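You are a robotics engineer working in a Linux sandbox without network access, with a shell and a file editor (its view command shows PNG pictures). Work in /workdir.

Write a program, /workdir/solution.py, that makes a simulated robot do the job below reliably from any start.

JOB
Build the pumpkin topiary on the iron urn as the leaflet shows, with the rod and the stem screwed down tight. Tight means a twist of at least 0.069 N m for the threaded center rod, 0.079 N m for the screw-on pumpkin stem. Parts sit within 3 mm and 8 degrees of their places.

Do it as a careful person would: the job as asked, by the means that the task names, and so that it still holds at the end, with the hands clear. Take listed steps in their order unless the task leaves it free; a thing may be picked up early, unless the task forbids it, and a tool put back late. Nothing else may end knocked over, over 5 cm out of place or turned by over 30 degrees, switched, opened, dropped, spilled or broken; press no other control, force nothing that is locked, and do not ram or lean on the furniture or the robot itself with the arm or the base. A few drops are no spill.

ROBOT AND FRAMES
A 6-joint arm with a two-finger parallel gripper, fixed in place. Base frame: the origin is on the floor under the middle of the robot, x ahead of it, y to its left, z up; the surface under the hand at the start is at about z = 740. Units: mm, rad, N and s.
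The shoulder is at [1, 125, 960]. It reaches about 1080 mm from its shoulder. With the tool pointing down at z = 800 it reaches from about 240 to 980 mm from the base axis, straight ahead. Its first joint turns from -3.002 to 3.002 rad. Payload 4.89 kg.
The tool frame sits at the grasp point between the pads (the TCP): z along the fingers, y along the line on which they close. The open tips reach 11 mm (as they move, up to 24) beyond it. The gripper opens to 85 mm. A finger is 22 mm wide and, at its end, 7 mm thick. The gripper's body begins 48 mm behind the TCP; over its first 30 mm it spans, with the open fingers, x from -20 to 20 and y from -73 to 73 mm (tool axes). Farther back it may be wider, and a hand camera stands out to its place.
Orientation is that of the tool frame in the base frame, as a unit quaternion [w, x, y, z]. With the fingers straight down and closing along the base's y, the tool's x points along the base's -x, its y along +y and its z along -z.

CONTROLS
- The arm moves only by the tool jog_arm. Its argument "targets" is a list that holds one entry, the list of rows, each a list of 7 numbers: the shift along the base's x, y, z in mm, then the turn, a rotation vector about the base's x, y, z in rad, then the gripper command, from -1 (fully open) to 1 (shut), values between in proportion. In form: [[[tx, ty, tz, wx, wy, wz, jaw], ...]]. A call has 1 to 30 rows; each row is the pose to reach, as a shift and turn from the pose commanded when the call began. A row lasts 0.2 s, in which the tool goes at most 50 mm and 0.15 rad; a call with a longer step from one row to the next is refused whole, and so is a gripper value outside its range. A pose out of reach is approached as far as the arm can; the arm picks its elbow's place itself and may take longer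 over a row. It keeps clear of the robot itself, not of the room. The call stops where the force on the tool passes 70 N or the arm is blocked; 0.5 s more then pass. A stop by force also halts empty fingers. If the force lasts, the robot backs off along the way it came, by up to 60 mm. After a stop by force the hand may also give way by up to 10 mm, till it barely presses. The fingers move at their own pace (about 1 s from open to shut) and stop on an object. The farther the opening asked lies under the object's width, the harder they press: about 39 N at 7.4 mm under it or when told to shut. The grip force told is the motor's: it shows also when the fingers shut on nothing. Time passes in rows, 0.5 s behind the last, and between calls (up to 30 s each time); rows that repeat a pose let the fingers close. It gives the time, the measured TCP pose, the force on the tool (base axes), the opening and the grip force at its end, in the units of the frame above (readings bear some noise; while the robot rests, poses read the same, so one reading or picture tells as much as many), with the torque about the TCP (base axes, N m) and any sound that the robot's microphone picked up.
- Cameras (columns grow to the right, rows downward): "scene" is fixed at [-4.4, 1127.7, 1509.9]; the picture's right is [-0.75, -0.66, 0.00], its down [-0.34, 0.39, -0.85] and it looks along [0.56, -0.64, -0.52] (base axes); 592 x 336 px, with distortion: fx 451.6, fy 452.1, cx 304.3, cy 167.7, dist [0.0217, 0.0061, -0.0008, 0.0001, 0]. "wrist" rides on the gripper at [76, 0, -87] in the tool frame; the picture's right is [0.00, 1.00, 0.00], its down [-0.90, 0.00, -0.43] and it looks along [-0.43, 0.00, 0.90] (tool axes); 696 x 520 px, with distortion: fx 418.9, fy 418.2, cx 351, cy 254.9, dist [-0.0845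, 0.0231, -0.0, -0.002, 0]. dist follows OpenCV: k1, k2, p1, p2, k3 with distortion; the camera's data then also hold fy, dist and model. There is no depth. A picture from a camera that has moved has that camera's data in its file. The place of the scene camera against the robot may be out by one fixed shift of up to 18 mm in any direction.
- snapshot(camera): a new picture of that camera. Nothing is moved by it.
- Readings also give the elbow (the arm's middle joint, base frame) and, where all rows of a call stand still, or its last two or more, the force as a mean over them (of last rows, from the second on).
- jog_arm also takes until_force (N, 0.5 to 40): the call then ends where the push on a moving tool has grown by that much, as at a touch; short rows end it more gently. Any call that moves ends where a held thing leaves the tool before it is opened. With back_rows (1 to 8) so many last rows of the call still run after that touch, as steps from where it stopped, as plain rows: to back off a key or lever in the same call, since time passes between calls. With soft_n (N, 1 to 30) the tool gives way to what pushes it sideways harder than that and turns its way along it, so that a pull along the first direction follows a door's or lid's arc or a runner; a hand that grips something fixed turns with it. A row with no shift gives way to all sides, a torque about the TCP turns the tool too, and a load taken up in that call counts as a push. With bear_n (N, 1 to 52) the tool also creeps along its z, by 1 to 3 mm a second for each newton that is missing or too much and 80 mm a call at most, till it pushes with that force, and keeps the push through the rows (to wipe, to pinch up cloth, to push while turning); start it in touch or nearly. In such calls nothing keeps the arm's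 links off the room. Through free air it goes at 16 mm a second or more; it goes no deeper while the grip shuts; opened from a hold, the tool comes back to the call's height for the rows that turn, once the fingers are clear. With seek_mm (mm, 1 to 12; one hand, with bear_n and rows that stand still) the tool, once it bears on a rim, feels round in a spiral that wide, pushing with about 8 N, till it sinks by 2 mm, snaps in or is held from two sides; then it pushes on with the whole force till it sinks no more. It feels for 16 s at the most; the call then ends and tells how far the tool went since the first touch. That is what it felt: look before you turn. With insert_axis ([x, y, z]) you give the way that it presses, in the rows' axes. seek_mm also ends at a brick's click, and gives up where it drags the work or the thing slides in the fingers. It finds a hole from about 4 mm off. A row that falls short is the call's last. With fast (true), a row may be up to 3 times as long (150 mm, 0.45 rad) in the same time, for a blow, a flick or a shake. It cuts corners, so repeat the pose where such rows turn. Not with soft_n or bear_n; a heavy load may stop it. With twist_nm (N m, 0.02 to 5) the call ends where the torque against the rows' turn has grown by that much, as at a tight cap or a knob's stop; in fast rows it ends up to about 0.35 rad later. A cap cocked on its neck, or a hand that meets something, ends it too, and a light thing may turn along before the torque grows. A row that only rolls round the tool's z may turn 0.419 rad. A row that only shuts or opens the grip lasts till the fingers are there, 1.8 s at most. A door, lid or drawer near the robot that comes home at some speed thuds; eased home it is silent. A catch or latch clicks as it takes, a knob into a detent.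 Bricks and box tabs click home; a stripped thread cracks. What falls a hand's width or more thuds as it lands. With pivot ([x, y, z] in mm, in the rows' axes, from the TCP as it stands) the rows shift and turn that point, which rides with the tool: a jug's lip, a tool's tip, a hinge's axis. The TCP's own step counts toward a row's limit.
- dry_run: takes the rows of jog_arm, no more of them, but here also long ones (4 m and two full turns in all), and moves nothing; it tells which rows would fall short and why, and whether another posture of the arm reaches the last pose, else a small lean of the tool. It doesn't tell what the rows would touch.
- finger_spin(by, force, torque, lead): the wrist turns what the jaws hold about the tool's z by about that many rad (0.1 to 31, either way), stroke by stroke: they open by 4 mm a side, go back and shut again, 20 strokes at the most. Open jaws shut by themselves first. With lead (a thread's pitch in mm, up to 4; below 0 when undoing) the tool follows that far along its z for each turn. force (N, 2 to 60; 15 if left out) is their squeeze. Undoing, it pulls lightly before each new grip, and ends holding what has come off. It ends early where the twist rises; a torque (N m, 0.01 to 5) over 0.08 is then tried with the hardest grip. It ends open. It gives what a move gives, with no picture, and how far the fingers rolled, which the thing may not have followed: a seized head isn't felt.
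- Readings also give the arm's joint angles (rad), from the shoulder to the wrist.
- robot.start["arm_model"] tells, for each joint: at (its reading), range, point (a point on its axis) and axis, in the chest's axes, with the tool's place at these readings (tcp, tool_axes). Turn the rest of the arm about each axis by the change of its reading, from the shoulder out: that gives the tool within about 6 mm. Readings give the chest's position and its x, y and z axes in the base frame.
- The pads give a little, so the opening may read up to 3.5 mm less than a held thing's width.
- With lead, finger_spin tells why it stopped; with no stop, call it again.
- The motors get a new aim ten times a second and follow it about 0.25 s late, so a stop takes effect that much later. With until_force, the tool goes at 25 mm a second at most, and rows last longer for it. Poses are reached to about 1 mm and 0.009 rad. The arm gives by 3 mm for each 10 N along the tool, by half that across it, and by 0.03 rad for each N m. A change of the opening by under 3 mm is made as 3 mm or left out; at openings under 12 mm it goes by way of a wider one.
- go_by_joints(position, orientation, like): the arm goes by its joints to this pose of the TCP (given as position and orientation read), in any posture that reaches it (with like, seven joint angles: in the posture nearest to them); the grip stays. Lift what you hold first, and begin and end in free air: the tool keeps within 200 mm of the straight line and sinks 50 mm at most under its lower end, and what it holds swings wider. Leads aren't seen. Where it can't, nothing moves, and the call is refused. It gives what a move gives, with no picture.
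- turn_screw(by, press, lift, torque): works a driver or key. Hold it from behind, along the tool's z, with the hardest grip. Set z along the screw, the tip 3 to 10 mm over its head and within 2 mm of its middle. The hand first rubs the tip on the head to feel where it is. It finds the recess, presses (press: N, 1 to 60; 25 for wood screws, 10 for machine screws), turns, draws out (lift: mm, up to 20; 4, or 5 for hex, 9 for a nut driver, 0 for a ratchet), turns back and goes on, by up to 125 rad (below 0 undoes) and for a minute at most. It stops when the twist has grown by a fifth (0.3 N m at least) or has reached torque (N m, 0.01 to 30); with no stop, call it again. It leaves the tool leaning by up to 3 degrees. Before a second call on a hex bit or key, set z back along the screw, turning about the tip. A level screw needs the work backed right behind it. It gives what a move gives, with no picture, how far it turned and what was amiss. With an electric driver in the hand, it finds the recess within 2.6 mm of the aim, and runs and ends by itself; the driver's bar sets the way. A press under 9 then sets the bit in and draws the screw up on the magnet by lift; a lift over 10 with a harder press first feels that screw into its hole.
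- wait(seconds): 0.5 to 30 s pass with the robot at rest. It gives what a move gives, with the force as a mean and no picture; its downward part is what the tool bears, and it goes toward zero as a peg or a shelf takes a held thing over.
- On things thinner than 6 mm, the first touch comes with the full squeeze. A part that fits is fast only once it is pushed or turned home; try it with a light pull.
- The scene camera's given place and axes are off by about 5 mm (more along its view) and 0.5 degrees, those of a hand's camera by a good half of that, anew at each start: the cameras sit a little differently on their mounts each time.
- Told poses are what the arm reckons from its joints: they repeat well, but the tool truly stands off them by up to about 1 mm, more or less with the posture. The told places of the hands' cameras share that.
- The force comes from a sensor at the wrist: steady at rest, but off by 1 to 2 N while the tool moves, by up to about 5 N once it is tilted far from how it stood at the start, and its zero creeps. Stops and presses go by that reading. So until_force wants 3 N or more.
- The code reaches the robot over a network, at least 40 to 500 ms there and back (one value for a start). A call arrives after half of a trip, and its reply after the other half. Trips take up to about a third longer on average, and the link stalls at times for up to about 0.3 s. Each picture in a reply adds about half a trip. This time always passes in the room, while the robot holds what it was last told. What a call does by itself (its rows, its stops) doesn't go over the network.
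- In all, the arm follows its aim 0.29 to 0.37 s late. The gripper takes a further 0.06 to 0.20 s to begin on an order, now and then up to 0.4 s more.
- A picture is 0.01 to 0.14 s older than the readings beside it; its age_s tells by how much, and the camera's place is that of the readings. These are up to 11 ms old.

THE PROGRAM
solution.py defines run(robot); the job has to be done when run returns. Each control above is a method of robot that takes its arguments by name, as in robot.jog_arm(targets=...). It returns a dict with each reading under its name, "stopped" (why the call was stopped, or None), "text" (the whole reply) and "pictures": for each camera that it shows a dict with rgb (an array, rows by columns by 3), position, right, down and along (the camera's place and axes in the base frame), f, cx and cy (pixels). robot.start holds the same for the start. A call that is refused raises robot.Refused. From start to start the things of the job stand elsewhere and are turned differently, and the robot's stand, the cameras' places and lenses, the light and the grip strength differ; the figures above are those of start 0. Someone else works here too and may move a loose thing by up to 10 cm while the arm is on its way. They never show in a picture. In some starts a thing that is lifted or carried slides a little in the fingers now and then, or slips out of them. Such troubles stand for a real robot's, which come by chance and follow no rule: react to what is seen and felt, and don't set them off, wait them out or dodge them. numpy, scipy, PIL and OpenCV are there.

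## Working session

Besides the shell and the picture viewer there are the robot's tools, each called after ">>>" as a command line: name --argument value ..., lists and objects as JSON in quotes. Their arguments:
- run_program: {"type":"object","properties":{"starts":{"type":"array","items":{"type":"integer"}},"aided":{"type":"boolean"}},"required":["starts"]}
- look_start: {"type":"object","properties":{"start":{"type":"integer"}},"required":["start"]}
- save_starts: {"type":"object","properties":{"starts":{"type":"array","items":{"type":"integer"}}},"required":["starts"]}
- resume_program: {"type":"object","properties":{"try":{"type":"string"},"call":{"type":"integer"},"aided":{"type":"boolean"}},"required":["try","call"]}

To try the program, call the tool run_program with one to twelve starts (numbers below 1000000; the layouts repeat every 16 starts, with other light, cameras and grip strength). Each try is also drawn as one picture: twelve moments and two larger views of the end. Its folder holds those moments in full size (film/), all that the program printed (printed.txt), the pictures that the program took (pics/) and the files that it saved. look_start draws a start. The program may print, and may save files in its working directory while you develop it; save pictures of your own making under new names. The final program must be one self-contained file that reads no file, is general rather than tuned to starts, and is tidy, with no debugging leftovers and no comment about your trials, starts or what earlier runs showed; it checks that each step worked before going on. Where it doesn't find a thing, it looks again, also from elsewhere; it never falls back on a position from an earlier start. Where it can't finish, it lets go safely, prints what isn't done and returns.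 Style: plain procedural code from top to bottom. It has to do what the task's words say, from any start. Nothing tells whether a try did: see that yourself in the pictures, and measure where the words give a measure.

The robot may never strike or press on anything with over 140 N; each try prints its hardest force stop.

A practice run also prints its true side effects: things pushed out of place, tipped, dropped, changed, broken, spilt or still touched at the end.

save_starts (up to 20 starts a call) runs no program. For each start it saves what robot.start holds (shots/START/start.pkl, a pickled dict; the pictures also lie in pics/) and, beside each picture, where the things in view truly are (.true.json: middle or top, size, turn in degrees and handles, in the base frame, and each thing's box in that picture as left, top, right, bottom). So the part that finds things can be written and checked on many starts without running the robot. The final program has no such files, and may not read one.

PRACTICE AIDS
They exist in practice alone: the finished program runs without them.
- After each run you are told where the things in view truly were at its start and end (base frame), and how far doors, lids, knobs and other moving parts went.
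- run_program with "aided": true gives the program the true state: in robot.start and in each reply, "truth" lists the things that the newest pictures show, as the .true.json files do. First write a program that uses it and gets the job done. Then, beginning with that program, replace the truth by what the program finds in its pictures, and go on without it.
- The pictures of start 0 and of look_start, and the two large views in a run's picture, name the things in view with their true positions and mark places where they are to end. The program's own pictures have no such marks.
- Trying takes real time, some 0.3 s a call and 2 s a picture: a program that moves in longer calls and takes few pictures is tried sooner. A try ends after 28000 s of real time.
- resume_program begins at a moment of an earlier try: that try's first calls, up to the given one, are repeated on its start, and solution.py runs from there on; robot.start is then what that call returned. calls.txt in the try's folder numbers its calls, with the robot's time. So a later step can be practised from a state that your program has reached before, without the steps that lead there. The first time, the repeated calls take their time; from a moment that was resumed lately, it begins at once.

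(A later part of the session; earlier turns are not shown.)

```bash
cd /workdir && cat src/30_see.py src/32_fit.py src/35_room.py
```

```text
# ---------------------------------------------------------------- pictures

def to_pixels(view, points):
    local = (np.asarray(points, float) - view.place) @ view.axes
    return view.focus * local[..., :2] / np.maximum(local[..., 2:], 1e-3) + view.middle


def to_rays(view, pixels):
    flat = (np.reshape(pixels, (-1, 2)) - view.middle) / view.focus
    return unit(np.column_stack([flat, np.ones(len(flat))]) @ view.axes.T)


def to_level(view, pixels, z):
    """Where the rays through these pixels meet the level z."""
    rays = to_rays(view, pixels)
    return view.place + rays * ((z - view.place[2]) / np.minimum(rays[:, 2:], -1e-3))


def sample(image, pixels, outside=0.0):
    return map_coordinates(image, [pixels[..., 1], pixels[..., 0]], order=1, cval=outside, output=float)


def disc(radius):
    return cv2.getStructuringElement(cv2.MORPH_ELLIPSE, (2 * int(radius) + 1,) * 2)


def table_tint(red, blue, light):
    """The table's tint: the greenest of the tints that fill a good part of the picture, the arm's blue aside."""
    lit = (light > np.percentile(light, 90) - 0.7) & (blue > -0.4) & (blue - red < 0.18)
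    counts, red_edges, blue_edges = np.histogram2d(red[lit], blue[lit], 100, [(-0.5, 0.5)] * 2)
    counts = cv2.GaussianBlur(counts, (0, 0), 1.2)
    peaks = np.argwhere((counts == cv2.dilate(counts, np.ones((5, 5)))) & (counts > 0.15 * counts.max()))
    i, j = peaks[np.argmin(peaks[:, 0])]
    return red_edges[i] + 0.005, blue_edges[j] + 0.005


def make_view(picture, tint=None):
    """A picture without distortion, its camera, and each pixel's redness, blueness and lightness.

    All three are logarithms, taken against the table, so light and colour cast cancel.
    """
    view = SimpleNamespace(focus=picture["f"], middle=np.array([picture["cx"], picture["cy"]]))
    view.place = np.array(picture["position"], float)
    view.axes = np.column_stack([picture["right"], picture["down"], picture["along"]])
    lens, ideal = (np.array([[view.focus, 0, picture["cx"]], [0, fy, picture["cy"]], [0, 0, 1.0]])
                   for fy in (picture["fy"], view.focus))
    maps = cv2.initUndistortRectifyMap(lens, np.array(picture["dist"], float), None, ideal,
                                       picture["rgb"].shape[1::-1], cv2.CV_32FC1)
    view.rgb = cv2.remap(picture["rgb"].astype(np.float32), *maps, cv2.INTER_LINEAR, borderMode=cv2.BORDER_REPLICATE)
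    logs = np.log(cv2.GaussianBlur(view.rgb, (0, 0), 0.8) + 8)
    red, blue, light = logs[..., 0] - logs[..., 1], logs[..., 2] - logs[..., 1], logs[..., 1]
    view.tint = tint or table_tint(red, blue, light)
    view.red, view.blue = red - view.tint[0], blue - view.tint[1]
    alike = (np.abs(view.red) < 0.045) & (np.abs(view.blue) < 0.08) & (light > np.percentile(light, 90) - 1.0)
    view.light = light - (np.median(light[alike]) if alike.mean() > 0.02 else np.percentile(light, 80))
    view.table = cv2.medianBlur((alike & (view.light > -0.6)).astype(np.uint8), 5)
    view.hidden = np.zeros(light.shape, bool)
    return view


def colour_mask(view, name):
    red, blue, light = view.red, view.blue, view.light
    if name in ("orange", "red"):
        mask = red > 0.42
    elif name in ("green", "urn"):
        mask = (blue < -0.28) & (red < 0.14)
    elif name == "blue":
        mask = blue > 0.2
    elif name == "white":
        mask = (red > 0.06) & (red < 0.18) & (blue > -0.1) & (blue < 0.15) & (light > -0.6)
    elif name == "holder":
        mask = (red > 0.18) & (red < 0.42) & (blue < -0.12) & (light > -0.6)
    else:
        mask = (red > 0.15) & (red < 0.5) & (blue < -0.08) & (light < -0.55)
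    return cv2.morphologyEx((mask & ~view.hidden).astype(np.uint8), cv2.MORPH_OPEN, disc(1))


# For each thing: redness and blueness, the height of its coloured part, and that part's
# area seen from above and from the side.
LOOKS = {
    "urn": (0.04, -0.52, 72, 5500, 0), "holder": (0.26, -0.23, 28, 3600, 1500),
    "orange": (0.68, -0.44, 22, 2500, 2000), "green": (-0.14, -0.55, 5, 2200, 400),
    "white": (0.11, 0.03, 19, 1850, 1500), "red": (1.04, -0.17, 5, 1750, 350),
    "blue": (-0.04, 0.42, 16, 1300, 1050), "stem": (0.27, -0.17, 11, 560, 480),
}


def blobs(view, name):
    """Patches of this thing's colour and size that lie on the table, best first."""
    red, blue, height, top_area, side_area = LOOKS[name]
    count, labels, stats, _ = cv2.connectedComponentsWithStats(colour_mask(view, name))
    found = []
    for label in 1 + np.flatnonzero(stats[1:, cv2.CC_STAT_AREA] >= 12):
        left, top, width, depth = stats[label, :4]
        pixels = np.argwhere(labels[top:top + depth, left:left + width] == label)[:, ::-1] + [left, top]
        hull = cv2.convexHull(pixels.astype(np.int32))[:, 0]
        moments = cv2.moments(hull)
        if moments["m00"] == 0:
            continue
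        point = to_level(view, np.array([moments["m10"], moments["m01"]]) / moments["m00"], TABLE_Z + height)[0]
        sight = point - view.place
        scale, steep = sight @ view.axes[:, 2] / view.focus, -unit(sight)[2]
        area = (moments["m00"] + (width + depth) * 0.8) * scale ** 2 * (unit(sight) @ view.axes[:, 2])
        flat = name in ("urn", "holder", "green", "red")
        expected = (top_area * steep + side_area * np.sqrt(1 - steep ** 2) if flat
                    else side_area + (top_area - side_area) * steep ** 2)
        size = area / max(expected, 1.0)
        at = pixels[:, 1], pixels[:, 0]
        tint_miss = np.hypot((np.median(view.red[at]) - red) / 0.08, (np.median(view.blue[at]) - blue) / 0.12)
        least = 0.15 if name in COLLARS and name in state.handled else 0.35  # it may stand on its edge
        if not (least < size < 1.7 and tint_miss < (3.5 if red > 0.5 else 1.8) and scale * view.focus < 2500):
            continue
        distance = cv2.distanceTransform(cv2.fillConvexPoly(np.ones(labels.shape, np.uint8), hull, 0), cv2.DIST_L2, 3)
        gap = max(14 if name == "urn" else 5, 2 * scale)
        band = (np.abs(distance * scale - gap - 6) < max(6, scale)) & ~view.hidden
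        around = view.table[band].mean() if band.any() else 0.0
        if around > 0.3:
            found.append(SimpleNamespace(point=point, pixels=pixels, size=size, around=around,
                                         score=around - abs(np.log(size)) - 0.1 * tint_miss))
    return sorted(found, key=lambda blob: -blob.score)


# ---------------------------------------------------------------- fitting outlines

def barrel(radius, height):
    return [[(height * s, radius * r) for low, r in ((0.0, 0.5), (0.07, 0.79), (0.2, 0.92), (0.4, 0.98))
             for s in (low, 1 - low)]]


# Each thing's shape as convex pieces, each given by its rings (height, radius).
# Of the urn only the moss counts; of the rod in its holder, what sticks out.
ROD_TOP, ROD_STUD = [(127.3, 5.9), (130.5, 3.8)], [(130.5, 2.9), (139.2, 2.9), (140.6, 2.0)]
SHAPE = {
    "urn": [[(71.0, 40.8)]],
    "rod": [[(0, 5.9), *ROD_TOP], ROD_STUD], "stored rod": [[(30, 6.1), *ROD_TOP], ROD_STUD],
    "stem": [[(0, 12.3), (4, 10.8)], [(4, 10.8), (9, 9.0)], [(9, 9.0), (16, 8.1)], [(16, 8.1), (31, 7.6)]],
    "orange": barrel(29, 44), "white": barrel(25.3, 38), "blue": barrel(21, 32),
    "green": [[(0, 21), (3, 28.4), (5, 28.4), (9, 21)]], "red": [[(0, 20), (3, 25.5), (5, 25.5), (9, 20)]],
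}
MOUTH = {"orange": [[(44, 8.4)]], "white": [[(38, 8.6)]], "blue": [[(31.7, 8.4)]]}  # the rim of a pumpkin's hole
CIRCLE = level(np.arange(48) * np.pi / 24)
ALONG_TABLE = [[20.0, 0, 0], [0, 20.0, 0]]


def ramp(values, low, high):
    return np.clip((values - low) / (high - low), 0, 1)


def likeness(view, name):
    """How well each pixel has the thing's colour, from 0 to 1."""
    red, blue, light = view.red, view.blue, view.light
    if name in ("orange", "red"):
        return ramp(red, 0.15, 0.6)
    if name in ("green", "urn"):
        return ramp(blue, -0.08, -0.45) * ramp(red, 0.35, 0.2)
    if name == "blue":
        return ramp(blue, 0.0, 0.3)
    if name == "white":
        overexposed = view.rgb[..., 0] > np.maximum(248, view.rgb[..., 1] - 2)
        return np.maximum(ramp(red, 0.01, 0.09), overexposed) * ramp(light, -1.0, -0.4) * ramp(blue, -0.2, -0.08)
    return ramp(red, 0.05, 0.25) * ramp(light, 0.3, -0.3)


def outline(view, rings, pose):
    """The corners of a piece's outline in the picture, and the outward normals of its sides."""
    across = unit(np.cross(pose.axis, [0.6, -0.48, 0.64]))
    circle = CIRCLE @ [across, np.cross(pose.axis, across), pose.axis]
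    pixels = to_pixels(view, np.vstack([pose.foot + s * pose.axis + r * circle for s, r in rings]))
    corners = pixels[cv2.convexHull(pixels.astype(np.float32), returnPoints=False)[:, 0]]
    sides = np.roll(corners, -1, 0) - corners
    return corners, unit(sides[:, ::-1] * [1, -1])


def outside(view, pieces, pose, pixels):
    """How far, in pixels, these pixels lie outside the shape's outline."""
    return np.min([(pixels @ normals.T - dot(corners, normals)).max(1)
                   for corners, normals in (outline(view, rings, pose) for rings in pieces)], 0)


def cover(view, outlines, margin=0):
    """The pixels within any of these convex outlines."""
    mask = np.zeros(view.hidden.shape, np.uint8)
    for corners in outlines:
        if np.abs(corners).max() < 1e5:  # else it is behind the camera
            cv2.fillConvexPoly(mask, cv2.convexHull(corners.round().astype(np.int32)), 1)
    return cv2.dilate(mask, disc(margin)) > 0


def silhouette(view, name, pose, margin=0):
    return cover(view, [outline(view, rings, pose)[0] for rings in SHAPE[name]], margin)


def without(view, masks):
    """The view with these parts of it left out."""
    return SimpleNamespace(**vars(view) | {"hidden": np.any([view.hidden, *masks], 0)})


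def find_edges(view, signal, pieces, pose, reach):
    """Pixels within reach of the outline where the signal falls off outward.

    A signal of several channels may change either way. Also gives how many points of the
    outline were in sight, and how many there are.
    """
    points, normals = [], []
    for rings in pieces:
        corners, side_normals = outline(view, rings, pose)
        closed = np.vstack([corners, corners[:1]])
        along = np.concatenate([[0], np.cumsum(np.linalg.norm(np.diff(closed, axis=0), axis=1))])
        marks = np.linspace(0, along[-1], int(np.clip(along[-1] / 2, 40, 300)), endpoint=False)
        points.append(np.column_stack([np.interp(marks, along, values) for values in closed.T]))
        normals.append(side_normals[np.searchsorted(along, marks, "right") - 1])
    points, normals = np.vstack(points), np.vstack(normals)
    outer = outside(view, pieces, pose, points + normals) > 0.5
    in_sight = outer & (sample(view.hidden.view(np.uint8), points, 1.0) < 0.5)
    offsets = np.arange(-reach - 2, reach + 2.1, 0.5)
    paths = points[in_sight, None] + offsets[:, None] * normals[in_sight, None]
    falls = [-2 * gaussian_filter1d(sample(channel, paths, np.nan), 1.5, axis=1, order=1) for channel in signal]
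    fall = np.nan_to_num(falls[0] if len(falls) == 1 else np.linalg.norm(falls, axis=0))
    fall *= sample(view.hidden.view(np.uint8), paths) < 0.5
    best = np.argmax(fall * np.exp(-0.5 * (offsets / reach) ** 2), 1)
    peak = fall[np.arange(len(best)), best]
    weights = np.maximum(fall - 0.6 * peak[:, None], 0) * (np.abs(np.arange(len(offsets)) - best[:, None]) < 5)
    found = peak > 0.04
    pixels = (weights[found, :, None] * paths[found]).sum(1) / weights[found].sum(1)[:, None]
    return SimpleNamespace(pixels=pixels, in_sight=in_sight.sum(), total=outer.sum())


def edge_signals(view, name, pose, mm, fine):
    """Each outline of the thing, with the signal that falls off across it and the way that blur shifts it."""
    if "rod" in name or (name == "stem" and fine):
        return [(view, SHAPE[name], np.moveaxis(view.rgb, 2, 0) / np.percentile(view.rgb[::4, ::4], 75), 0.7)]
    alike = likeness(view, name)
    if name not in MOUTH or unit(view.place - pose.foot - SIZE[name][1] * pose.axis) @ pose.axis < 0.3:
        return [(view, SHAPE[name], [alike], 0.7)]
    hole = ramp(cv2.dilate(view.light, disc(2.5 / mm)) - view.light, 0.05, 0.4) if name == "white" else -alike
    return [(view, SHAPE[name], [alike], 0.7), (view, MOUTH[name], [hole], -0.7)]


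def fit(views, name, guess, shifts, turns=(), reach=10.0):
    """The pose near guess whose outline fits the pictures.

    The rows of shifts and turns are the ways in which it may differ, each as long as is likely.
    The result tells which share of the outline is in sight (seen), which share of that is matched
    (match), and how it ranks among other poses (merit): a pumpkin's mouth in its place counts extra.
    """
    ways = np.array([[*shift, 0, 0, 0] for shift in shifts] + [[0, 0, 0, *turn] for turn in turns] + [[0] * 6])
    half = SHAPE[name][-1][-1][0] / 2 if name not in STACK else SIZE[name][1] / 2
    mm = np.mean([np.linalg.norm(guess.foot + half * guess.axis - view.place) / view.focus for view in views])
    rough = max(0.8, (1.0 if name in STACK else 0.3) / mm)  # lobes and leaves make an outline rough

    def posed(amounts):
        change = amounts @ ways
        axis = turn_matrix(change[3:]) @ guess.axis
        return pose_at(guess.foot + change[:3] + half * (guess.axis - axis), axis)

    def misses(amounts):  # the last amount is the blur that widens or narrows the whole outline
        pose = posed(amounts)
        return [(outside(view, pieces, pose, found.pixels) - amounts[-1] * blur) / rough
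                for (view, pieces, _, blur), found in zip(signals, edges)]

    amounts, nudges = np.zeros(len(ways)), 0.01 * np.eye(len(ways))
    for stage, band in enumerate((reach, reach / 2, min(reach / 2, 3.0 if name in STACK else 1.5))):
        band = max(band / mm, 3.0)
        signals = [signal for view in views for signal in edge_signals(view, name, posed(amounts), mm, stage == 2)]
        edges = [find_edges(view, signal, pieces, posed(amounts), band) for view, pieces, signal, _ in signals]
        for _ in range(4):
            miss = np.concatenate(misses(amounts))
            slope = np.array([np.concatenate(misses(amounts + nudge)) - miss for nudge in nudges]) / 0.01
            weights = 40 / max(len(miss), 40) / (1 + (miss / max(1.0, band / rough / 4)) ** 2)
            amounts -= np.linalg.solve(slope * weights @ slope.T + np.eye(len(ways)), slope * weights @ miss + amounts)
    pose = posed(amounts)
    pose.edges = edges[0].pixels
    pose.seen = edges[0].in_sight / max(edges[0].total, 1)
    left = [np.abs(miss) for miss in misses(amounts)]
    pose.match = np.mean([(miss < 2).sum() / max(found.in_sight, 10) for miss, found in zip(left, edges)])
    stray = np.mean([np.minimum(miss, 2).sum() / max(len(miss), 1) for miss in left])
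    pose.merit = pose.match - 0.3 * stray + 0.2 * (len(signals) > len(views))
    return pose


# ---------------------------------------------------------------- the room

CELL = 5.0
GRID = np.stack(np.meshgrid(*[np.arange(-1400, 1400, CELL)] * 2, [TABLE_Z], indexing="ij"), -1)[:, :, 0]


def cells_in(view, mask):
    """The cells of the map that the view shows within this mask."""
    facing = unit(GRID - view.place) @ view.axes[:, 2] > 0.6
    return facing & (sample(mask.astype(np.uint8), to_pixels(view, GRID)) > 0.5)


def table_cells(view):
    """The cells in which the view shows the table top: the largest patch of its colour."""
    labels = cv2.connectedComponents(cv2.morphologyEx(view.table, cv2.MORPH_OPEN, disc(3)))[1]
    return cells_in(view, labels == 1 + np.argmax(np.bincount(labels.ravel(), minlength=2)[1:]))


def note_table(view):
    """Adds what the view shows of the table top to the map; the walls lie outside of it."""
    state.table_map |= table_cells(view)
    rim = cv2.convexHull(GRID[state.table_map][:, :2].astype(np.float32))[:, 0]
    state.room = ConvexHull(np.vstack([rim, state.start_room])).equations
    state.table_edges = ConvexHull(rim).equations


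def find_leaflet(views):
    """The middle of the leaflet's lower edge, the way it leans back, and how well the views show it (0 to 1).

    That edge is as long as the leaflet is wide, with paper behind it and bare table
    before it and at both ends.
    """
    table = np.any([table_cells(view) for view in views], 0)
    paper = np.any([cells_in(view, colour_mask(view, "white")) for view in views], 0) & ~table
    size, half = len(table), int(LEAFLET_WIDTH / 2 / CELL)

    def mean(layer, depth, width, behind, beside=0):
        return np.roll(cv2.blur(layer, (width, depth)), (-behind, -beside), (0, 1))

    found = []
    for back in level(np.radians(np.arange(0, 360))):
        side = np.cross(UP, back)
        warp = np.array([[side[1], back[1], 0], [side[0], back[0], 0]])
        warp[:, 2] = (size / 2) * (1 - warp[:, :2].sum(1))
        bare, white = (cv2.warpAffine(layer.astype(np.float32), warp, (size, size),
                                      flags=cv2.INTER_LINEAR | cv2.WARP_INVERSE_MAP) for layer in (table, paper))
        ends = mean(bare, 3, 7, 1, half + 5) + mean(bare, 3, 7, 1, -half - 5)
        score = (mean(bare, 5, 2 * half + 1, -3) + mean(white - bare, 5, 2 * half + 1, 2) + ends / 2) / 3
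        row, column = np.unravel_index(np.argmax(score), score.shape)
        middle = on_table(CELL * ((row - 0.5 - size / 2) * back + (column - size / 2) * side))
        found.append((middle, back, score[row, column]))
    return max(found, key=lambda guess: guess[2])


def leaflet_cover(view):
    """The pixels that show the lower half of the leaflet, with a margin."""
    middle, back = state.leaflet
    slope, side = np.cos(LEAFLET_SLOPE) * back + np.sin(LEAFLET_SLOPE) * UP, np.cross(UP, back)
    steps = np.array(list(product(np.linspace(0, 150, 6), np.linspace(-0.52, 0.52, 15) * LEAFLET_WIDTH)))
    points = middle - 9 * back + steps @ [slope, side]
    ahead = points[unit(points - view.place) @ view.axes[:, 2] > 0.3]
    return cover(view, [to_pixels(view, ahead)] if len(ahead) else [])


def viewpoint(point, distance, heading=None, tilt=np.radians(17), sight=np.radians(17)):
    """A tool pose, or None, whose camera sees the point from that far, sight off the fingers' line.

    Heading and tilt are wishes; where tilt equals sight, the camera is straight over the point.
    """
    headings, tilts = (a.ravel() for a in np.meshgrid(HEADINGS[::2], np.radians(np.arange(-42, 49, 6))))
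    R = lean(headings, tilts)
    p = point - R @ (CAMERA_MOUNT + distance * np.array([-np.sin(sight), 0, np.cos(sight)]))
    gap, cost = rate_poses([p], R, present_hand())
    cost = cost + 40 * np.abs(tilts - tilt) + np.where(gap > 26, 0, np.inf)
    if heading is not None:
        cost += 40 * np.abs(np.sin((headings - heading) / 2))
    best = np.argmin(cost)
    return (p[best], R[best]) if np.isfinite(cost[best]) else None
```

```bash
cd /workdir && cat src/38_look.py src/39_rod.py
```

```text
# ---------------------------------------------------------------- finding the things

# The ways in which a part can rest, other than on an end: the height of its middle, and how its top end dips.
LYING = {
    "stem": [(10.1, 0.137)], "rod": [(6.0, 0.0)], "green": [(29.0, 0.0)], "red": [(26.0, 0.0)],
    "orange": [(29.0, 0.0), (30.0, -0.51)], "white": [(25.0, 0.0), (26.0, -0.51)], "blue": [(21.0, 0.0), (22.0, -0.51)],
}
STORED_HEIGHT = 5.0  # of the rod's foot in its holder


def place_camera(view, mount):
    """Sets the hand camera where it truly sits: mount is its offset from the TCP and its twist."""
    view.place = view.tcp + view.told_axes @ mount[:3]
    view.axes = view.told_axes @ turn_matrix(mount[3:] / 100)
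    return view


def hand_view(picture):
    """A picture of the hand camera as a view, with what the fingers hide."""
    view = make_view(picture, state.tint)
    view.tcp, R = tool_pose()
    view.told_axes = view.axes
    place_camera(view, state.mount)
    half, tip = state.reply["opening"] / 2, tip_reach(state.reply["opening"])
    pad = [(x, y, z) for x in (-11, 11) for y in (half, half + 8) for z in (tip, tip - 38)]
    links = [(x, y, z) for x in (-12, 12) for y, z in ((half + 2, tip - 25), (half + 13, tip - 23), (half + 2, -45))]
    levers = [(x, y, z) for x in (-14, 14) for y, z in ((half + 4, tip - 40), (half + 32, tip - 40), (72, -62), (half + 4, -62))]
    view.hidden = cover(view, [to_pixels(view, view.tcp + np.multiply(piece, [1, side, 1]) @ R.T)
                               for piece in (pad, links, levers) for side in (-1, 1)], 3)
    return view


def look():
    return hand_view(state.robot.snapshot(camera="wrist")["pictures"]["wrist"])


def lying_pose(name, point, heading, rise, dip):
    axis = np.cos(dip) * level(heading) - np.sin(dip) * UP
    return pose_at(on_table(point, rise) - SIZE[name][1] / 2 * axis, axis)


def fit_on_table(view, name, guess, reach=10.0):
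    return fit([view], name, guess, ALONG_TABLE, [] if is_upright(guess) else [0.4 * UP], reach)


def resting_guesses(view, name, blob):
    """The part standing at the blob, and lying there in the ways that are worth a fit."""
    standing = pose_at(on_table(blob.point))
    if name not in LYING or (name in COLLARS and name not in state.handled):
        return [standing]

    def stray(pose):
        middle = np.vstack([outline(view, rings, pose)[0] for rings in SHAPE[name]])
        moments = cv2.moments(cv2.convexHull(middle.astype(np.float32)))
        shift = np.array([moments["m10"], moments["m01"]]) / moments["m00"] - pixel
        return np.abs(outside(view, SHAPE[name], pose, rim + shift)).mean()

    pixel, rim = to_pixels(view, blob.point), cv2.convexHull(blob.pixels.astype(np.int32))[:, 0]
    lying = [lying_pose(name, to_level(view, pixel, TABLE_Z + rise)[0], heading, rise, dip)
             for rise, dip in LYING[name] for heading in HEADINGS[::3]]
    if name in MOUTH:  # both ends are alike: call the upper or else the nearer one the top
        lying = [pose for pose in lying if pose.axis[2] > 0.1 or pose.axis @ (view.place - blob.point) >= 0]
    if name == "stem" and name in state.handled:
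        return [standing, pose_at(on_table(blob.point, SIZE[name][1]), -UP), min(lying, key=stray)]
    return [standing] + (lying[::2] if name in state.handled and name in MOUTH else [min(lying, key=stray)])


def is_free_table(point):
    edges = state.table_edges
    return (edges[:, :2] @ point[:2] + edges[:, 2]).max() < 20 and leaflet_gap(point) > 5


def sight_stored_rod(view):
    """The rod's pose in its holder as this view shows it, or None."""
    holder = sight(view, "holder") or state.things.get("holder")
    if holder is None:
        return None
    feet = holder.foot + STORED_HEIGHT * UP + [np.zeros(3), *(7 * CIRCLE[::12])]
    pose = max((fit([view], "stored rod", pose_at(foot), ALONG_TABLE, reach=6) for foot in feet), key=lambda p: p.match)
    return pose if pose.match > 0.75 and pose.seen > 0.7 else None


def sight_rod(view):
    """The rod's pose in its holder, or where it was found after a fall; None if the view doesn't show it there."""
    if "rod" not in state.handled:
        return sight_stored_rod(view)
    if "rod" in state.things:
        pose = fit([view], "rod", state.things["rod"], np.eye(3)[:2], reach=4)
        if pose.match > 0.4:
            return pose
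    return None


def is_overturned(view, name, pose):
    """Whether a collar lies upside down: its hole has a countersink, with a sharp rim, on the underside only."""
    shifts = np.arange(-2, 2.1, 0.25)
    middles = pose.foot + [(x, y, SIZE[name][1]) for x in shifts for y in shifts]
    light = np.log(view.rgb.max(-1) + 5)
    rings = [sample(light, to_pixels(view, middles[:, None] + radius * CIRCLE)) for radius in (7.2, 7.9, 8.7, 9.5)]
    inner, rim, outer = np.diff(rings, axis=0)
    sharpness = np.percentile(rim - np.maximum(np.maximum(inner, outer), 0), 60, axis=1).max()
    return unit(view.place - pose.foot)[2] > 0.8 and sharpness > 0.055


def sight(view, name):
    """The thing's pose on the table as this view shows it, or None."""
    if name == "rod":
        return sight_rod(view)
    if name in state.handled and "urn" in state.things:  # it may have fallen next to something of its colour
        bowl = cover(view, [outline(view, [(35, 25), (70, 47), (77, 47)], state.things["urn"])[0]])
        others = [other for other in PARTS if other != name and other in state.things]
        paper = [leaflet_cover(view)] if name == "white" else []
        view = without(view, [bowl, *paper] + [silhouette(view, other, state.things[other], 1) for other in others])
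    found = [blob for blob in blobs(view, name) if is_free_table(on_table(blob.point, 5))][:3]
    if name == "holder":
        return next((pose_at(on_table(blob.point)) for blob in found if blob.size > 0.65 and blob.around > 0.45), None)
    poses = [fit_on_table(view, name, guess) for blob in found for guess in resting_guesses(view, name, blob)]
    clear = [pose for pose in poses if pose.match > (0.72 if name == "stem" else 0.62) and pose.seen > 0.6]
    rough = [pose for pose in poses if pose.match > 0.35 and pose.seen > 0.35 and may_lean(name, pose)]
    return max(clear or rough, key=lambda pose: pose.merit, default=None)


def seat_of(name):
    return state.things["urn"].foot + SEAT_HEIGHT[name] * UP


def note(name, pose):
    """Notes where a thing is; what is mounted goes with the urn, and the holder with the rod."""
    state.things[name] = pose
    if name == "urn":
        state.things.update({part: pose_at(seat_of(part)) for part in state.mounted})
    if name == "rod" and name not in state.handled:
        state.things["holder"] = pose_at(on_table(pose.foot))


def loose_things():
    busy = state.mounted + ([state.held.name] if state.held else [])
    return [name for name in ("urn", "holder", *PARTS) if name not in busy]


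def note_things(view):
    """Notes the loose things that the view shows for the first time, or in a new place."""
    for name in loose_things():
        pose, known = sight(view, name), state.things.get(name)
        if pose and (known is None or np.linalg.norm(middle_of(name, pose) - middle_of(name, known)) > 15):
            note(name, pose)


def shown(view):
    """The cells of the table that the view shows well."""
    blocked = view.hidden.copy()
    for name, thing in state.things.items():
        if name in ("urn", "holder") or name in state.mounted:
            radius, height = SIZE[name]
            blocked |= cover(view, [outline(view, [(0, radius), (height, radius)], thing)[0]])
    free = cv2.erode((~blocked).view(np.uint8), disc(14), borderValue=0)
    sights = GRID - view.place
    return (sample(free, to_pixels(view, GRID)) > 0.5) & (unit(sights)[..., 2] < -0.6) & (sights @ view.axes[:, 2] > 0)


def scene_view():
    return make_view(state.robot.snapshot(camera="scene")["pictures"]["scene"])


def hints_in(view):
    """Where the fixed camera's view shows the things, roughly."""
    found = {name: [blob.point for blob in blobs(view, name) if is_free_table(on_table(blob.point, 5))] for name in LOOKS}
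    return {name: on_table(points[0]) for name, points in found.items() if points}


def search(names, near):
    """Looks over the table, outward from near, until these things are found."""
    unseen, untried = np.ones((2, *GRID.shape[:2]), bool)
    in_reach = np.linalg.norm(GRID[..., :2] - state.arm.base[:2], axis=-1) < 1150
    for _ in range(24):
        if all(name in state.things for name in names):
            return
        edges = state.table_edges
        table = in_reach & ((GRID[..., :2] @ edges[:, :2].T + edges[:, 2]).max(-1) < -10)
        table &= leaflet_gap(GRID + 5 * UP) > 0
        if (unseen & untried & table).sum() < 100:
            unseen[:], untried[:] = True, True
        distance = np.linalg.norm(GRID - near, axis=-1)
        worth = cv2.blur((unseen & table) * np.exp(-distance / 200), (41, 41))
        point = GRID[np.unravel_index(np.argmax(worth * untried), worth.shape)]
        untried &= np.linalg.norm(GRID - point, axis=-1) > 80
        pose = viewpoint(point, 450)
        if pose is None:
            continue
        travel(*pose)
        view = look()
        if not state.held:
            note_table(view)
        note_things(view)
        unseen &= ~shown(view)
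    missing = [NAME[name] for name in names if name not in state.things]
    if missing:
        raise Setback("not found: " + ", ".join(missing))


def measure_leaflet(scene):
    """Finds the leaflet with the hand camera, starting where the fixed camera shows it."""
    views, (middle, back, _) = [], find_leaflet([scene])
    for count in range(5):
        spot = on_table(middle - 70 * back + state.random.normal(0, 40 * count, 3))
        pose = viewpoint(spot, 470, heading_of(back))
        if pose is None:
            continue
        travel(*pose)
        views.append(look())
        state.tint = views[0].tint
        note_table(views[-1])
        *edge, score = find_leaflet(views)
        if score > 0.78:
            state.leaflet = edge
            return
    raise Setback("not found: leaflet")


def survey():
    """Maps the table and finds the leaflet and all things."""
    view = scene_view()
    note_table(view)
    measure_leaflet(view)
    hints = hints_in(view)
    search(list(SIZE), np.median(list(hints.values()), 0) if hints else state.leaflet[0])


def calibrate():
    """Finds how the hand camera sits on its mount, from views of the moss from all sides."""
    def misses(values, views):
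        moss = pose_at(values[6:])
        return [outside(place_camera(view, values[:6]), SHAPE["urn"], moss, view.edges) for view in views]

    for _ in range(3):
        views = []
        for turn, tilt, distance in ((60, 0, 180), (180, 0, 300), (180, 0, 180), (300, 0, 180), (300, 42, 200), (200, 30, 320)):
            moss = seat_of("rod")
            heading = heading_of(moss - state.arm.base) + np.radians(turn)
            pose = viewpoint(moss, distance, heading, np.radians(tilt), np.radians(29))
            if pose is None:
                continue
            travel(*pose)
            view = look()
            urn = fit_on_table(view, "urn", state.things["urn"])
            if urn.match < 0.6:
                find_urn(view)
                break
            view.edges = urn.edges
            views.append(view)
        else:
            start = np.concatenate([state.mount, state.things["urn"].foot])
            likely = np.array([4, 4, 4, 0.7, 0.7, 0.7, 10, 10, 0.3])
            values = least_squares(lambda x: np.concatenate([*misses(x, views), 3 * (x - start) / likely]),
                                   start, loss="soft_l1", f_scale=0.7).x
            if len(views) > 3 and max(np.median(np.abs(miss)) for miss in misses(values, views)) < 1.0:
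                state.mount = values[:6]
                note("urn", pose_at(on_table(values[6:])))
                return
    raise Setback("the hand camera's views don't agree")


def find_urn(view):
    """Measures the urn's place anew, looks for it if it has gone, and tells how far it has moved."""
    before = state.things["urn"]
    in_front = [silhouette(view, name, state.things[name], 2) for name in state.mounted]
    if state.held:
        in_front.append(silhouette(view, state.held.name, held_pose(), 5))
    urn = fit_on_table(without(view, in_front), "urn", before, 6)
    if urn.seen < 0.3:
        return 0.0
    if urn.match < 0.55:
        for name in ("urn", *state.mounted):
            del state.things[name]
        note_things(view)
        search(["urn"], before.foot)
        return np.inf
    moved = np.linalg.norm(urn.foot - before.foot)
    note("urn", urn if moved > 2.5 else pose_at((urn.foot + before.foot) / 2))
    return moved


def look_at_urn(heading=None, tilt=np.radians(20)):
    """A view of the urn from above, past what the hand holds, once the urn stands still in it."""
    for _ in range(4):
        pose = viewpoint(seat_of("rod"), 330 if state.mounted else 290, heading, tilt, np.radians(9))
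        if pose is None:
            raise Setback("no view of the urn")
        travel(*pose)
        view = look()
        if find_urn(view) < 8:
            return view
    raise Setback("the urn keeps moving")


# ---------------------------------------------------------------- finding the rod after a fall

def bars(view):
    """Pairs of straight edges that may be the rod's, longest first, with the rays to the ends of their middle line."""
    edges = cv2.createLineSegmentDetector().detect(np.clip(170 + 110 * view.light, 0, 255).astype(np.uint8))[0]
    edges = np.zeros((0, 2, 2)) if edges is None else edges.reshape(-1, 2, 2)
    long = np.linalg.norm(edges[:, 1] - edges[:, 0], axis=1) > 15
    edges = edges[long & (sample(view.hidden.view(np.uint8), edges.mean(1)) < 0.5)]
    along = unit(edges[:, 1] - edges[:, 0])
    found = []
    for i, j in np.argwhere(np.triu(along @ along.T < -0.98)):
        way = unit(along[i] - along[j])
        ends = np.array([max(edges[i, 0] @ way, edges[j, 1] @ way), min(edges[i, 1] @ way, edges[j, 0] @ way)])
        sides = [edges[k, 0] + np.outer((ends - edges[k, 0] @ way) / (along[k] @ way), along[k]) for k in (i, j)]
        rays, width = to_rays(view, np.mean(sides, 0)), np.linalg.norm(sides[0] - sides[1], axis=1).mean()
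        depth = 2 * SIZE["rod"][0] * view.focus / max(width, 1.0)
        middle = view.place + depth * rays.sum(0) / (rays.sum(0) @ view.axes[:, 2])
        if ends[1] - ends[0] > 12 and -90 < middle[2] - TABLE_Z < 240:
            found.append(SimpleNamespace(length=ends[1] - ends[0], place=view.place, rays=rays, middle=middle))
    return sorted(found, key=lambda bar: -bar.length)


def bar_profile(views, points, axis, outer, inner):
    """For each point of a line, whether the views show an edge on both sides, between these radii: from -0.5 to 0.5."""
    profile = np.zeros(len(points))
    for view in views:
        across = unit(np.cross(axis, points - view.place))
        pixels = to_pixels(view, points + np.multiply.outer([[-outer, outer], [-inner, inner]], across))
        beside, within = np.stack([sample(channel, pixels, np.nan) for channel in (view.light, view.red, view.blue)], -1)
        edged = ramp(np.linalg.norm((beside - within) * [1, 2, 2], axis=-1), 0.04, 0.17).min(0)
        profile += np.nan_to_num(edged - 0.5) * (sample(view.hidden.view(np.uint8), pixels).max((0, 1)) < 0.5)
    return profile / len(views)


def rods_between(views, one, other):
    """The rod's poses, either way round, if these bars of two views both show it; each with its match."""
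    normals = [unit(np.cross(*bar.rays)) for bar in (one, other)]
    way, ray = np.cross(*normals), one.rays.mean(0)
    if np.linalg.norm(way) < 0.12:
        return []
    way, point = unit(way), one.place + ray * ((other.place - one.place) @ normals[1]) / (ray @ normals[1])
    if np.linalg.norm(point - one.middle) > 90:
        return []
    poses = []
    for axis in (way, -way):
        points = point + np.arange(-180, 181)[:, None] * axis
        shaft = np.correlate(bar_profile(views, points, axis, 8, 4.5), np.repeat([-1, 1, -1, 0], [20, 128, 20, 12]))
        stud = np.correlate(bar_profile(views, points, axis, 6, 0), np.repeat([-1, 0, 2, 0, -1], [17, 133, 10, 3, 17]))
        pose = pose_at(points[20 + np.argmax(shaft + stud)], axis)
        pose.match = (shaft + stud).max() / 111
        poses.append(pose)
    return poses


def settled(pose):
    """The rod's pose brought to rest on the table, if it is about that low: its shine blurs its height."""
    radius, length = SIZE["rod"]
    middle, axis = middle_of("rod", pose), pose.axis if abs(pose.axis[2]) > 0.13 else unit(pose.axis * [1, 1, 0])
    gap = middle[2] - abs(axis[2]) * length / 2 - radius - TABLE_Z
    return pose_at(middle - axis * length / 2 - gap * UP, axis) if gap < 12 else pose


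def fit_standing_rod(views, guess):
    """The pose near this guess of a rod that stands, or None; the guess may be well out along the rod."""
    guesses = [pose_at(guess.foot + shift * guess.axis, guess.axis) for shift in range(-24, 33, 8)]
    poses = [fit(views, "rod", pose, 5 * np.eye(3), 0.05 * np.eye(3), 5) for pose in guesses]
    return max((pose for pose in poses if pose.match > 0.55), key=lambda pose: pose.match, default=None)


def sight_fallen_rod(views):
    """The rod's pose, however it lies, leans or stands, as views from several sides show it; or None."""
    def is_likely(pose):
        middle = middle_of("rod", pose)
        return pose.match > 0.35 and pose.axis[2] > -STEEP and -10 < middle[2] - TABLE_Z < 160 and is_free_table(middle)

    pairs = [pair for some, more in combinations([bars(view)[:12] for view in views], 2) for pair in product(some, more)]
    poses = [pose for pair in pairs for pose in rods_between(views, *pair) if is_likely(pose)]
    if not poses:
        return None
    best = max(poses, key=lambda pose: pose.match)
    alike = [pose for pose in poses if pose.match > best.match - 0.1 and pose.axis @ best.axis > 0.97]
    pose = pose_at(np.mean([pose.foot for pose in alike], 0), unit(np.sum([pose.axis for pose in alike], 0)))
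    return settled(pose) if pose.axis[2] < STEEP else fit_standing_rod(views, pose)


def views_round(point):
    """Views of a point from three sides."""
    views, first = [], heading_of(point - state.arm.base) + state.random.uniform(0.5, 1.5)
    for heading in first + np.radians([0, 120, 240]):
        pose = viewpoint(point, 340, heading, 0.0)
        if pose is not None:
            travel(*pose)
            views.append(look())
            note_things(views[-1])
    return views


def search_fallen_rod(near):
    """Looks for the rod in rings round this place, and measures it once more where it seems to be."""
    for spot in near + 40 * UP + [np.zeros(3), *(160 * CIRCLE[::8]), *(310 * CIRCLE[::4])]:
        pose = is_free_table(spot + 60 * UP) and sight_fallen_rod(views_round(spot))
        if pose:
            views = views_round(middle_of("rod", pose))
            pose = sight_fallen_rod(views) or (pose.axis[2] > STEEP and fit_standing_rod(views, pose))
        if pose:
            note("rod", pose)
            return
    raise Setback("not found: " + NAME["rod"])
```

```bash
cd /workdir && cat src/50_handle.py
```

```text
# ---------------------------------------------------------------- gripping and carrying

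# For each part: its width between the pads, how far from its foot it is held, and the least,
# best and greatest tilt of the hand when it goes onto the urn. The pumpkins and collars need
# a tilt, so that the rod passes the hand's body and camera.
GRIP = {
    "rod": (12.0, 104.0, (-50, 0, 56)), "stem": (16.5, 26.5, (-52, 50, 57)),
    "orange": (58.0, 22.0, (49, 50, 58)), "green": (58.0, 4.5, (34, 41, 58)), "white": (50.0, 19.0, (34, 41, 58)),
    "red": (52.0, 4.5, (34, 41, 58)), "blue": (42.0, 16.0, (34, 41, 58)),
}
GRIP_TILTS = np.radians([-42, -35, -28, -20, -10, 0, 10, 20, 28, 35, 41, 46, 50, 57])
JAW_ROOM = 22.0  # how much wider than a part the jaws are as they go round it
LIFT = 60.0
HOVER = 12.0  # how far a part's foot stays over the tip that it is to go onto


def grip_at(point, width, R):
    """Where the TCP goes to hold this point near the ends of the pads, clear of the table."""
    tip = tip_reach(width)
    p = point - R[..., 2] * (tip - 13)
    lowest = p[..., 2] + R[..., 2, 2] * tip - np.abs(R[..., 2, 0]) * PAD_HALF_WIDTH
    return p + np.maximum(TABLE_Z + 1.8 - lowest, 0)[..., None] * UP


def grip_place(name, pose, R):
    width, along = GRIP[name][:2]
    return grip_at(pose.foot + along * pose.axis, width, R)


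def in_tool(pose, p, R):
    return pose_at((pose.foot - p) @ R, pose.axis @ R)


def upright_tilt(axis):
    """The hand's tilt at which a part with this axis in the tool frame stands upright."""
    return np.arctan2(axis[..., 0], -axis[..., 2])


def stand_up(in_hand, R):
    """The tool rotation(s) next to R in which the held part stands upright."""
    return turn_matrix(np.cross(R @ in_hand.axis, UP)) @ R


def mounting_places(name, in_hand, R):
    """The TCP's places with the part on its seat, over the tip, and higher still."""
    tip = state.things["urn"].foot + UP * (SIZE["urn"][1] if name == "rod" else SEAT_HEIGHT["rod"] + SIZE["rod"][1])
    over = tip + HOVER * UP - R @ in_hand.foot
    return seat_of(name) - R @ in_hand.foot, over, over + 20 * UP


def free_turns(free):
    """For each heading, how far the hand can turn clockwise through free ones."""
    steps = np.cumprod([np.roll(free, k) for k in range(len(free))], 0).sum(0)
    return (steps - 1) * HEADINGS[1]


def choose_mounting(name, in_hand):
    """The best tool rotation for putting the part on the urn when it is held this way, or None."""
    least, _, greatest = np.radians(GRIP[name][2])
    tilt = upright_tilt(in_hand.axis)
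    if not least - 0.06 < tilt < greatest + 0.06:
        return None
    R = stand_up(in_hand, lean(HEADINGS, tilt))
    below = [part for part in ("urn", *PARTS) if part != "rod" or name in ("rod", "stem")]
    gap, cost = rate_poses(mounting_places(name, in_hand, R), R, hand_balls(GRIP[name][0] + 10),
                           [part for part in below if part in ("urn", name, *state.mounted)])
    free = gap > 5
    if name not in STACK:
        cost = cost - 10 * np.minimum(free_turns(free), FIRST_TURN)
    return R[np.argmax(np.where(free, np.minimum(gap, 25) - cost, -np.inf))] if free.any() else None


def jaw_headings(pose):
    """The hand's headings in which the jaws close square to the part's axis."""
    headings = heading_of(pose.axis) + HEADINGS
    return headings[np.abs(np.cross(level(headings), pose.axis)[:, 2]) < 0.045]


def choose_grip(name, pose, to_mount):
    """The best tool rotation for taking the part, or None; to_mount asks that it can be mounted so."""
    heading, tilt = (a.ravel() for a in np.meshgrid(jaw_headings(pose), GRIP_TILTS))
    R = lean(heading, tilt)
    least, best, greatest = np.radians(GRIP[name][2])
    upright = upright_tilt(pose.axis @ R)
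    usable = (least < upright) & (upright < greatest) | (not to_mount)
    if name in COLLARS or (name == "rod" and pose.axis[2] < STEEP):  # these don't show well from low down
        usable &= tilt >= 0
    R, tilt, upright = R[usable], tilt[usable], upright[usable]
    if not len(R):
        return None
    p = grip_place(name, pose, R)
    gap, cost = rate_poses([p, p + LIFT * UP], R, hand_balls(min(GRIP[name][0] + JAW_ROOM, FULL_OPENING)), [name])
    if to_mount:
        dislike = np.minimum(np.abs(upright - best), 0.5)
    else:
        dislike = 0.3 * np.abs(tilt) + 3 * (name != "rod") * np.maximum(np.abs(upright) - 0.9, 0)
    score = np.where(gap > 5, np.minimum(gap, 25) - cost - 30 * dislike, -np.inf)
    while np.isfinite(score.max()):
        i = np.argmax(score)
        if not to_mount or choose_mounting(name, in_tool(pose, p[i], R[i])) is not None:
            return R[i]
        score[np.abs(upright - upright[i]) < 0.01] = -np.inf
    return None


def can_take_in_turn(name, pose, to_mount):
    """Whether the part can be taken from this pose once the parts before it are mounted."""
    things, mounted = state.things, state.mounted
    state.mounted = list(PARTS[:PARTS.index(name)])
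    state.things = things | {part: pose_at(seat_of(part)) for part in state.mounted}
    R = choose_grip(name, pose, to_mount)
    state.things, state.mounted = things, mounted
    return R is not None


def rise(height):
    """Goes straight up, as far as the arm reaches."""
    p, R = tool_pose()
    while height > 5 and inverse(p + height * UP, R)[1] < -0.05:
        height -= 10
    return line(p + height * UP)


def holds_something():
    return state.held is not None and state.reply["opening"] > 3


def in_grip(name):
    return abs(state.reply["opening"] - GRIP[name][0]) < 5


def check_grip(name):
    if not in_grip(name):
        raise Setback(f"the {NAME[name]} is not between the pads")


def locate(name, near=None):
    """The part's pose; if that isn't known, looks for it."""
    if name not in state.things:
        if near is None:
            near = hints_in(scene_view()).get(name, on_table(tool_pose()[0]))
        if name == "rod" and name in state.handled:
            search_fallen_rod(near)
        else:
            search([name], near)
    return state.things[name]


def sight_again(name):
    """The part's pose in a new picture; if it has gone, looks for it and gives None."""
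    known = state.things[name]
    view = look()
    note_things(view)
    pose = sight(view, name)
    if pose is None:
        del state.things[name]
        locate(name, on_table(middle_of(name, known)))
        return None
    if name in COLLARS and is_upright(pose):
        reverse = name in state.handled and is_overturned(view, name, pose)
    else:
        reverse = name in STACK and pose.axis @ known.axis < -0.5  # its ends look alike
    note(name, turned_over(name, pose) if reverse else pose)
    return state.things[name]


def note_held(name, pose):
    """Notes that the jaws have shut on the part, which centres it between them."""
    taken = in_tool(pose, *tool_pose())
    taken = pose_at(taken.foot * [1, 0, 1], unit(taken.axis * [1, 0, 1]))
    state.held = SimpleNamespace(name=name, foot=taken.foot, axis=taken.axis, taken=taken, setbacks=0)
    state.handled.add(name)
    del state.things[name]


def take(name, R):
    """Grips the part with this tool rotation and lifts it; False if it wasn't where it had been seen."""
    planned = state.things[name]
    set_jaws(GRIP[name][0] + JAW_ROOM)
    travel(grip_place(name, planned, R) + LIFT * UP, R)
    pose = sight_again(name)
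    if pose is None or np.linalg.norm(pose.foot - planned.foot) > 6 or pose.axis @ planned.axis < 0.98:
        return False
    R = turn_matrix(UP * np.cross(planned.axis, pose.axis)[2]) @ R
    p = grip_place(name, pose, R)
    line(p + (LIFT - 8) * UP, R)
    if line(p, R, step=5, until_force=6):
        del state.things[name]
        raise Setback(f"the hand met something on its way down to the {NAME[name]}")
    set_jaws(0)
    check_grip(name)
    note_held(name, pose)
    if rise(LIFT):
        raise Setback(f"the {NAME[name]} did not come up")
    return True


def check_hold(view):
    """Measures how the part sits in the fingers now, and tells how far its foot has shifted."""
    held = state.held
    check_grip(held.name)
    p, R = tool_pose()
    shifts, turns = np.diag([3.0, 0.7, 3.0]) @ R.T, np.diag([0.015, 0.04, 0.015]) @ R.T
    pose = max((fit([view], held.name, held_pose(held.taken), shifts, turns, reach) for reach in (5, 14)),
               key=lambda pose: pose.match)
    if pose.match < 0.55:
        raise Setback(f"the {NAME[held.name]} sits askew in the fingers")
    now = in_tool(pose, p, R)
    shift = np.linalg.norm(now.foot - held.foot)
    held.foot, held.axis = now.foot, now.axis
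    return shift


def free_spots(name, near):
    """Places on the table with room round them, nearest first."""
    spots = GRID[::9, ::9].reshape(-1, 3)
    edges = state.table_edges
    radius = np.linalg.norm(spots[:, :2] - state.arm.base[:2], axis=1)
    room = np.minimum(-(spots[:, :2] @ edges[:, :2].T + edges[:, 2]).max(1) - 30, leaflet_gap(spots) - 30)
    for other in state.things:
        for x, y, post_radius, _ in posts(other):
            room = np.minimum(room, np.hypot(spots[:, 0] - x, spots[:, 1] - y) - post_radius)
    spots = spots[(room > max(SIZE[name][0], SIZE[name][1] / 2) + 45) & (radius > 380) & (radius < 800)]
    return spots[np.argsort(np.linalg.norm(spots - near, axis=1))]


def release():
    set_jaws(state.reply["opening"] + 16)
    state.held = None


def put_down():
    """Sets the held part on open table: the rod on its side, the others as upright as the hand can tilt."""
    held, name = state.held, state.held.name
    hand, part = hand_balls(state.reply["opening"] + 16), part_balls(name, held.foot, held.axis)
    wanted = upright_tilt(held.axis)
    if name == "rod":
        wanted -= np.copysign(np.pi / 2, wanted)
    tilts = np.linspace(np.clip(wanted, -1.0, 1.0), 0, 30)
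    part_low, hand_low = ((balls[:, :3] @ lean(0, tilts)[:, 2].T - balls[:, 3:]).min(0) for balls in (part, hand[hand[:, 2] < -30]))
    first = np.argmax(hand_low > part_low + 9)
    R = lean(HEADINGS[::3], tilts[first])
    middles = R @ middle_of(name, held)
    spots = free_spots(name, on_table(tool_pose()[0]))
    for choosy, spot in [(True, spot) for spot in spots[:40]] + [(False, spot) for spot in spots]:
        poses = [lying_pose(name, spot, heading, *LYING[name][0]) if name == "rod" else pose_at(spot)
                 for heading in heading_of(R @ held.axis)]
        p = spot - middles * [1, 1, 0] - part_low[first] * UP
        gap, cost = rate_poses([p, p + LIFT * UP], R, hand, [name])
        options = [i for i in np.argsort(cost - np.minimum(gap, 25)) if gap[i] > 8][:8 if name == "rod" else 1]
        best = next((i for i in options if not choosy or can_take_in_turn(name, poses[i], True)), None)
        if best is not None:
            break
    else:
        raise Setback(f"no room to put the {NAME[name]} down")
    travel(p[best] + LIFT * UP, R[best])
    if not line(p[best] + 14 * UP, R[best], step=5, until_force=5):
        line(p[best] - 8 * UP, R[best], step=1.5, until_force=3.5)
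    release()
    if name != "rod":  # which may roll
        note(name, poses[best])
    rise(LIFT)


def pull_clear(name):
    """Takes a part that lies against something wherever the fingers find room, and sets it down in the open."""
    above = viewpoint(middle_of(name, state.things[name]), 280, *state.random.uniform([0, 0.1], [2 * np.pi, 0.5]))
    if above is None:
        raise Setback(f"the {NAME[name]} is out of reach")
    set_jaws(FULL_OPENING)
    travel(*above)
    pose = sight_again(name)
    if pose is None:
        return
    middle, away = middle_of(name, pose), room_round(name, pose)[1]
    if name == "rod":
        width, headings, offsets = GRIP[name][0], jaw_headings(pose), np.arange(-56, 46, 20)
    else:
        width, headings, offsets = max(2 * SIZE[name][0], SIZE[name][1]), HEADINGS, [0]
    heading, tilt, offset = (a.ravel() for a in np.meshgrid(headings, GRIP_TILTS, offsets))
    R = lean(heading, tilt)
    p = grip_at(middle + offset[:, None] * pose.axis, width, R)
    gap, cost = rate_poses([p, p + LIFT * UP], R, hand_balls(width + 18), [name])
    best = np.argmax(np.minimum(gap, 15) - 0.3 * cost - 6 * np.abs(tilt) - 0.08 * np.abs(offset) + state.random.normal(0, 1, len(R)))
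    if gap[best] < -8:
        raise Setback(f"the {NAME[name]} is out of reach")
    p, R = p[best], R[best]
    set_jaws(width + 18)
    travel(p + LIFT * UP, R)
    line(p, R, step=3, until_force=4)
    if tool_pose()[0][2] > p[2] + 18 or set_jaws(0) < 5:
        raise Setback(f"the fingers did not get round the {NAME[name]}")
    note_held(name, pose if name == "rod" or is_upright(pose) else pose_at(on_table(middle)))
    line(tool_pose()[0] + 14 * away + 8 * UP, step=3, until_force=5)
    if rise(LIFT):
        raise Setback(f"the {NAME[name]} did not come up")
    put_down()


def shift_part(name):
    """Takes the part in any grip and sets it down in a handier place."""
    pose = state.things[name]
    on_its_head = name == "stem" and pose.axis[2] < -STEEP
    R = None if on_its_head or may_lean(name, pose) else choose_grip(name, pose, False)
    if R is None:
        pull_clear(name)
    elif take(name, R):
        put_down()


def fetch(name):
    """Takes the part in a grip in which it can be mounted, from another place if need be."""
    for count in range(9):
        pose = locate(name)
        R = None if count == 6 or may_lean(name, pose) else choose_grip(name, pose, True)
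        if R is None:
            shift_part(name)
        elif take(name, R):
            return
    raise Setback(f"the {NAME[name]} could not be taken")
```

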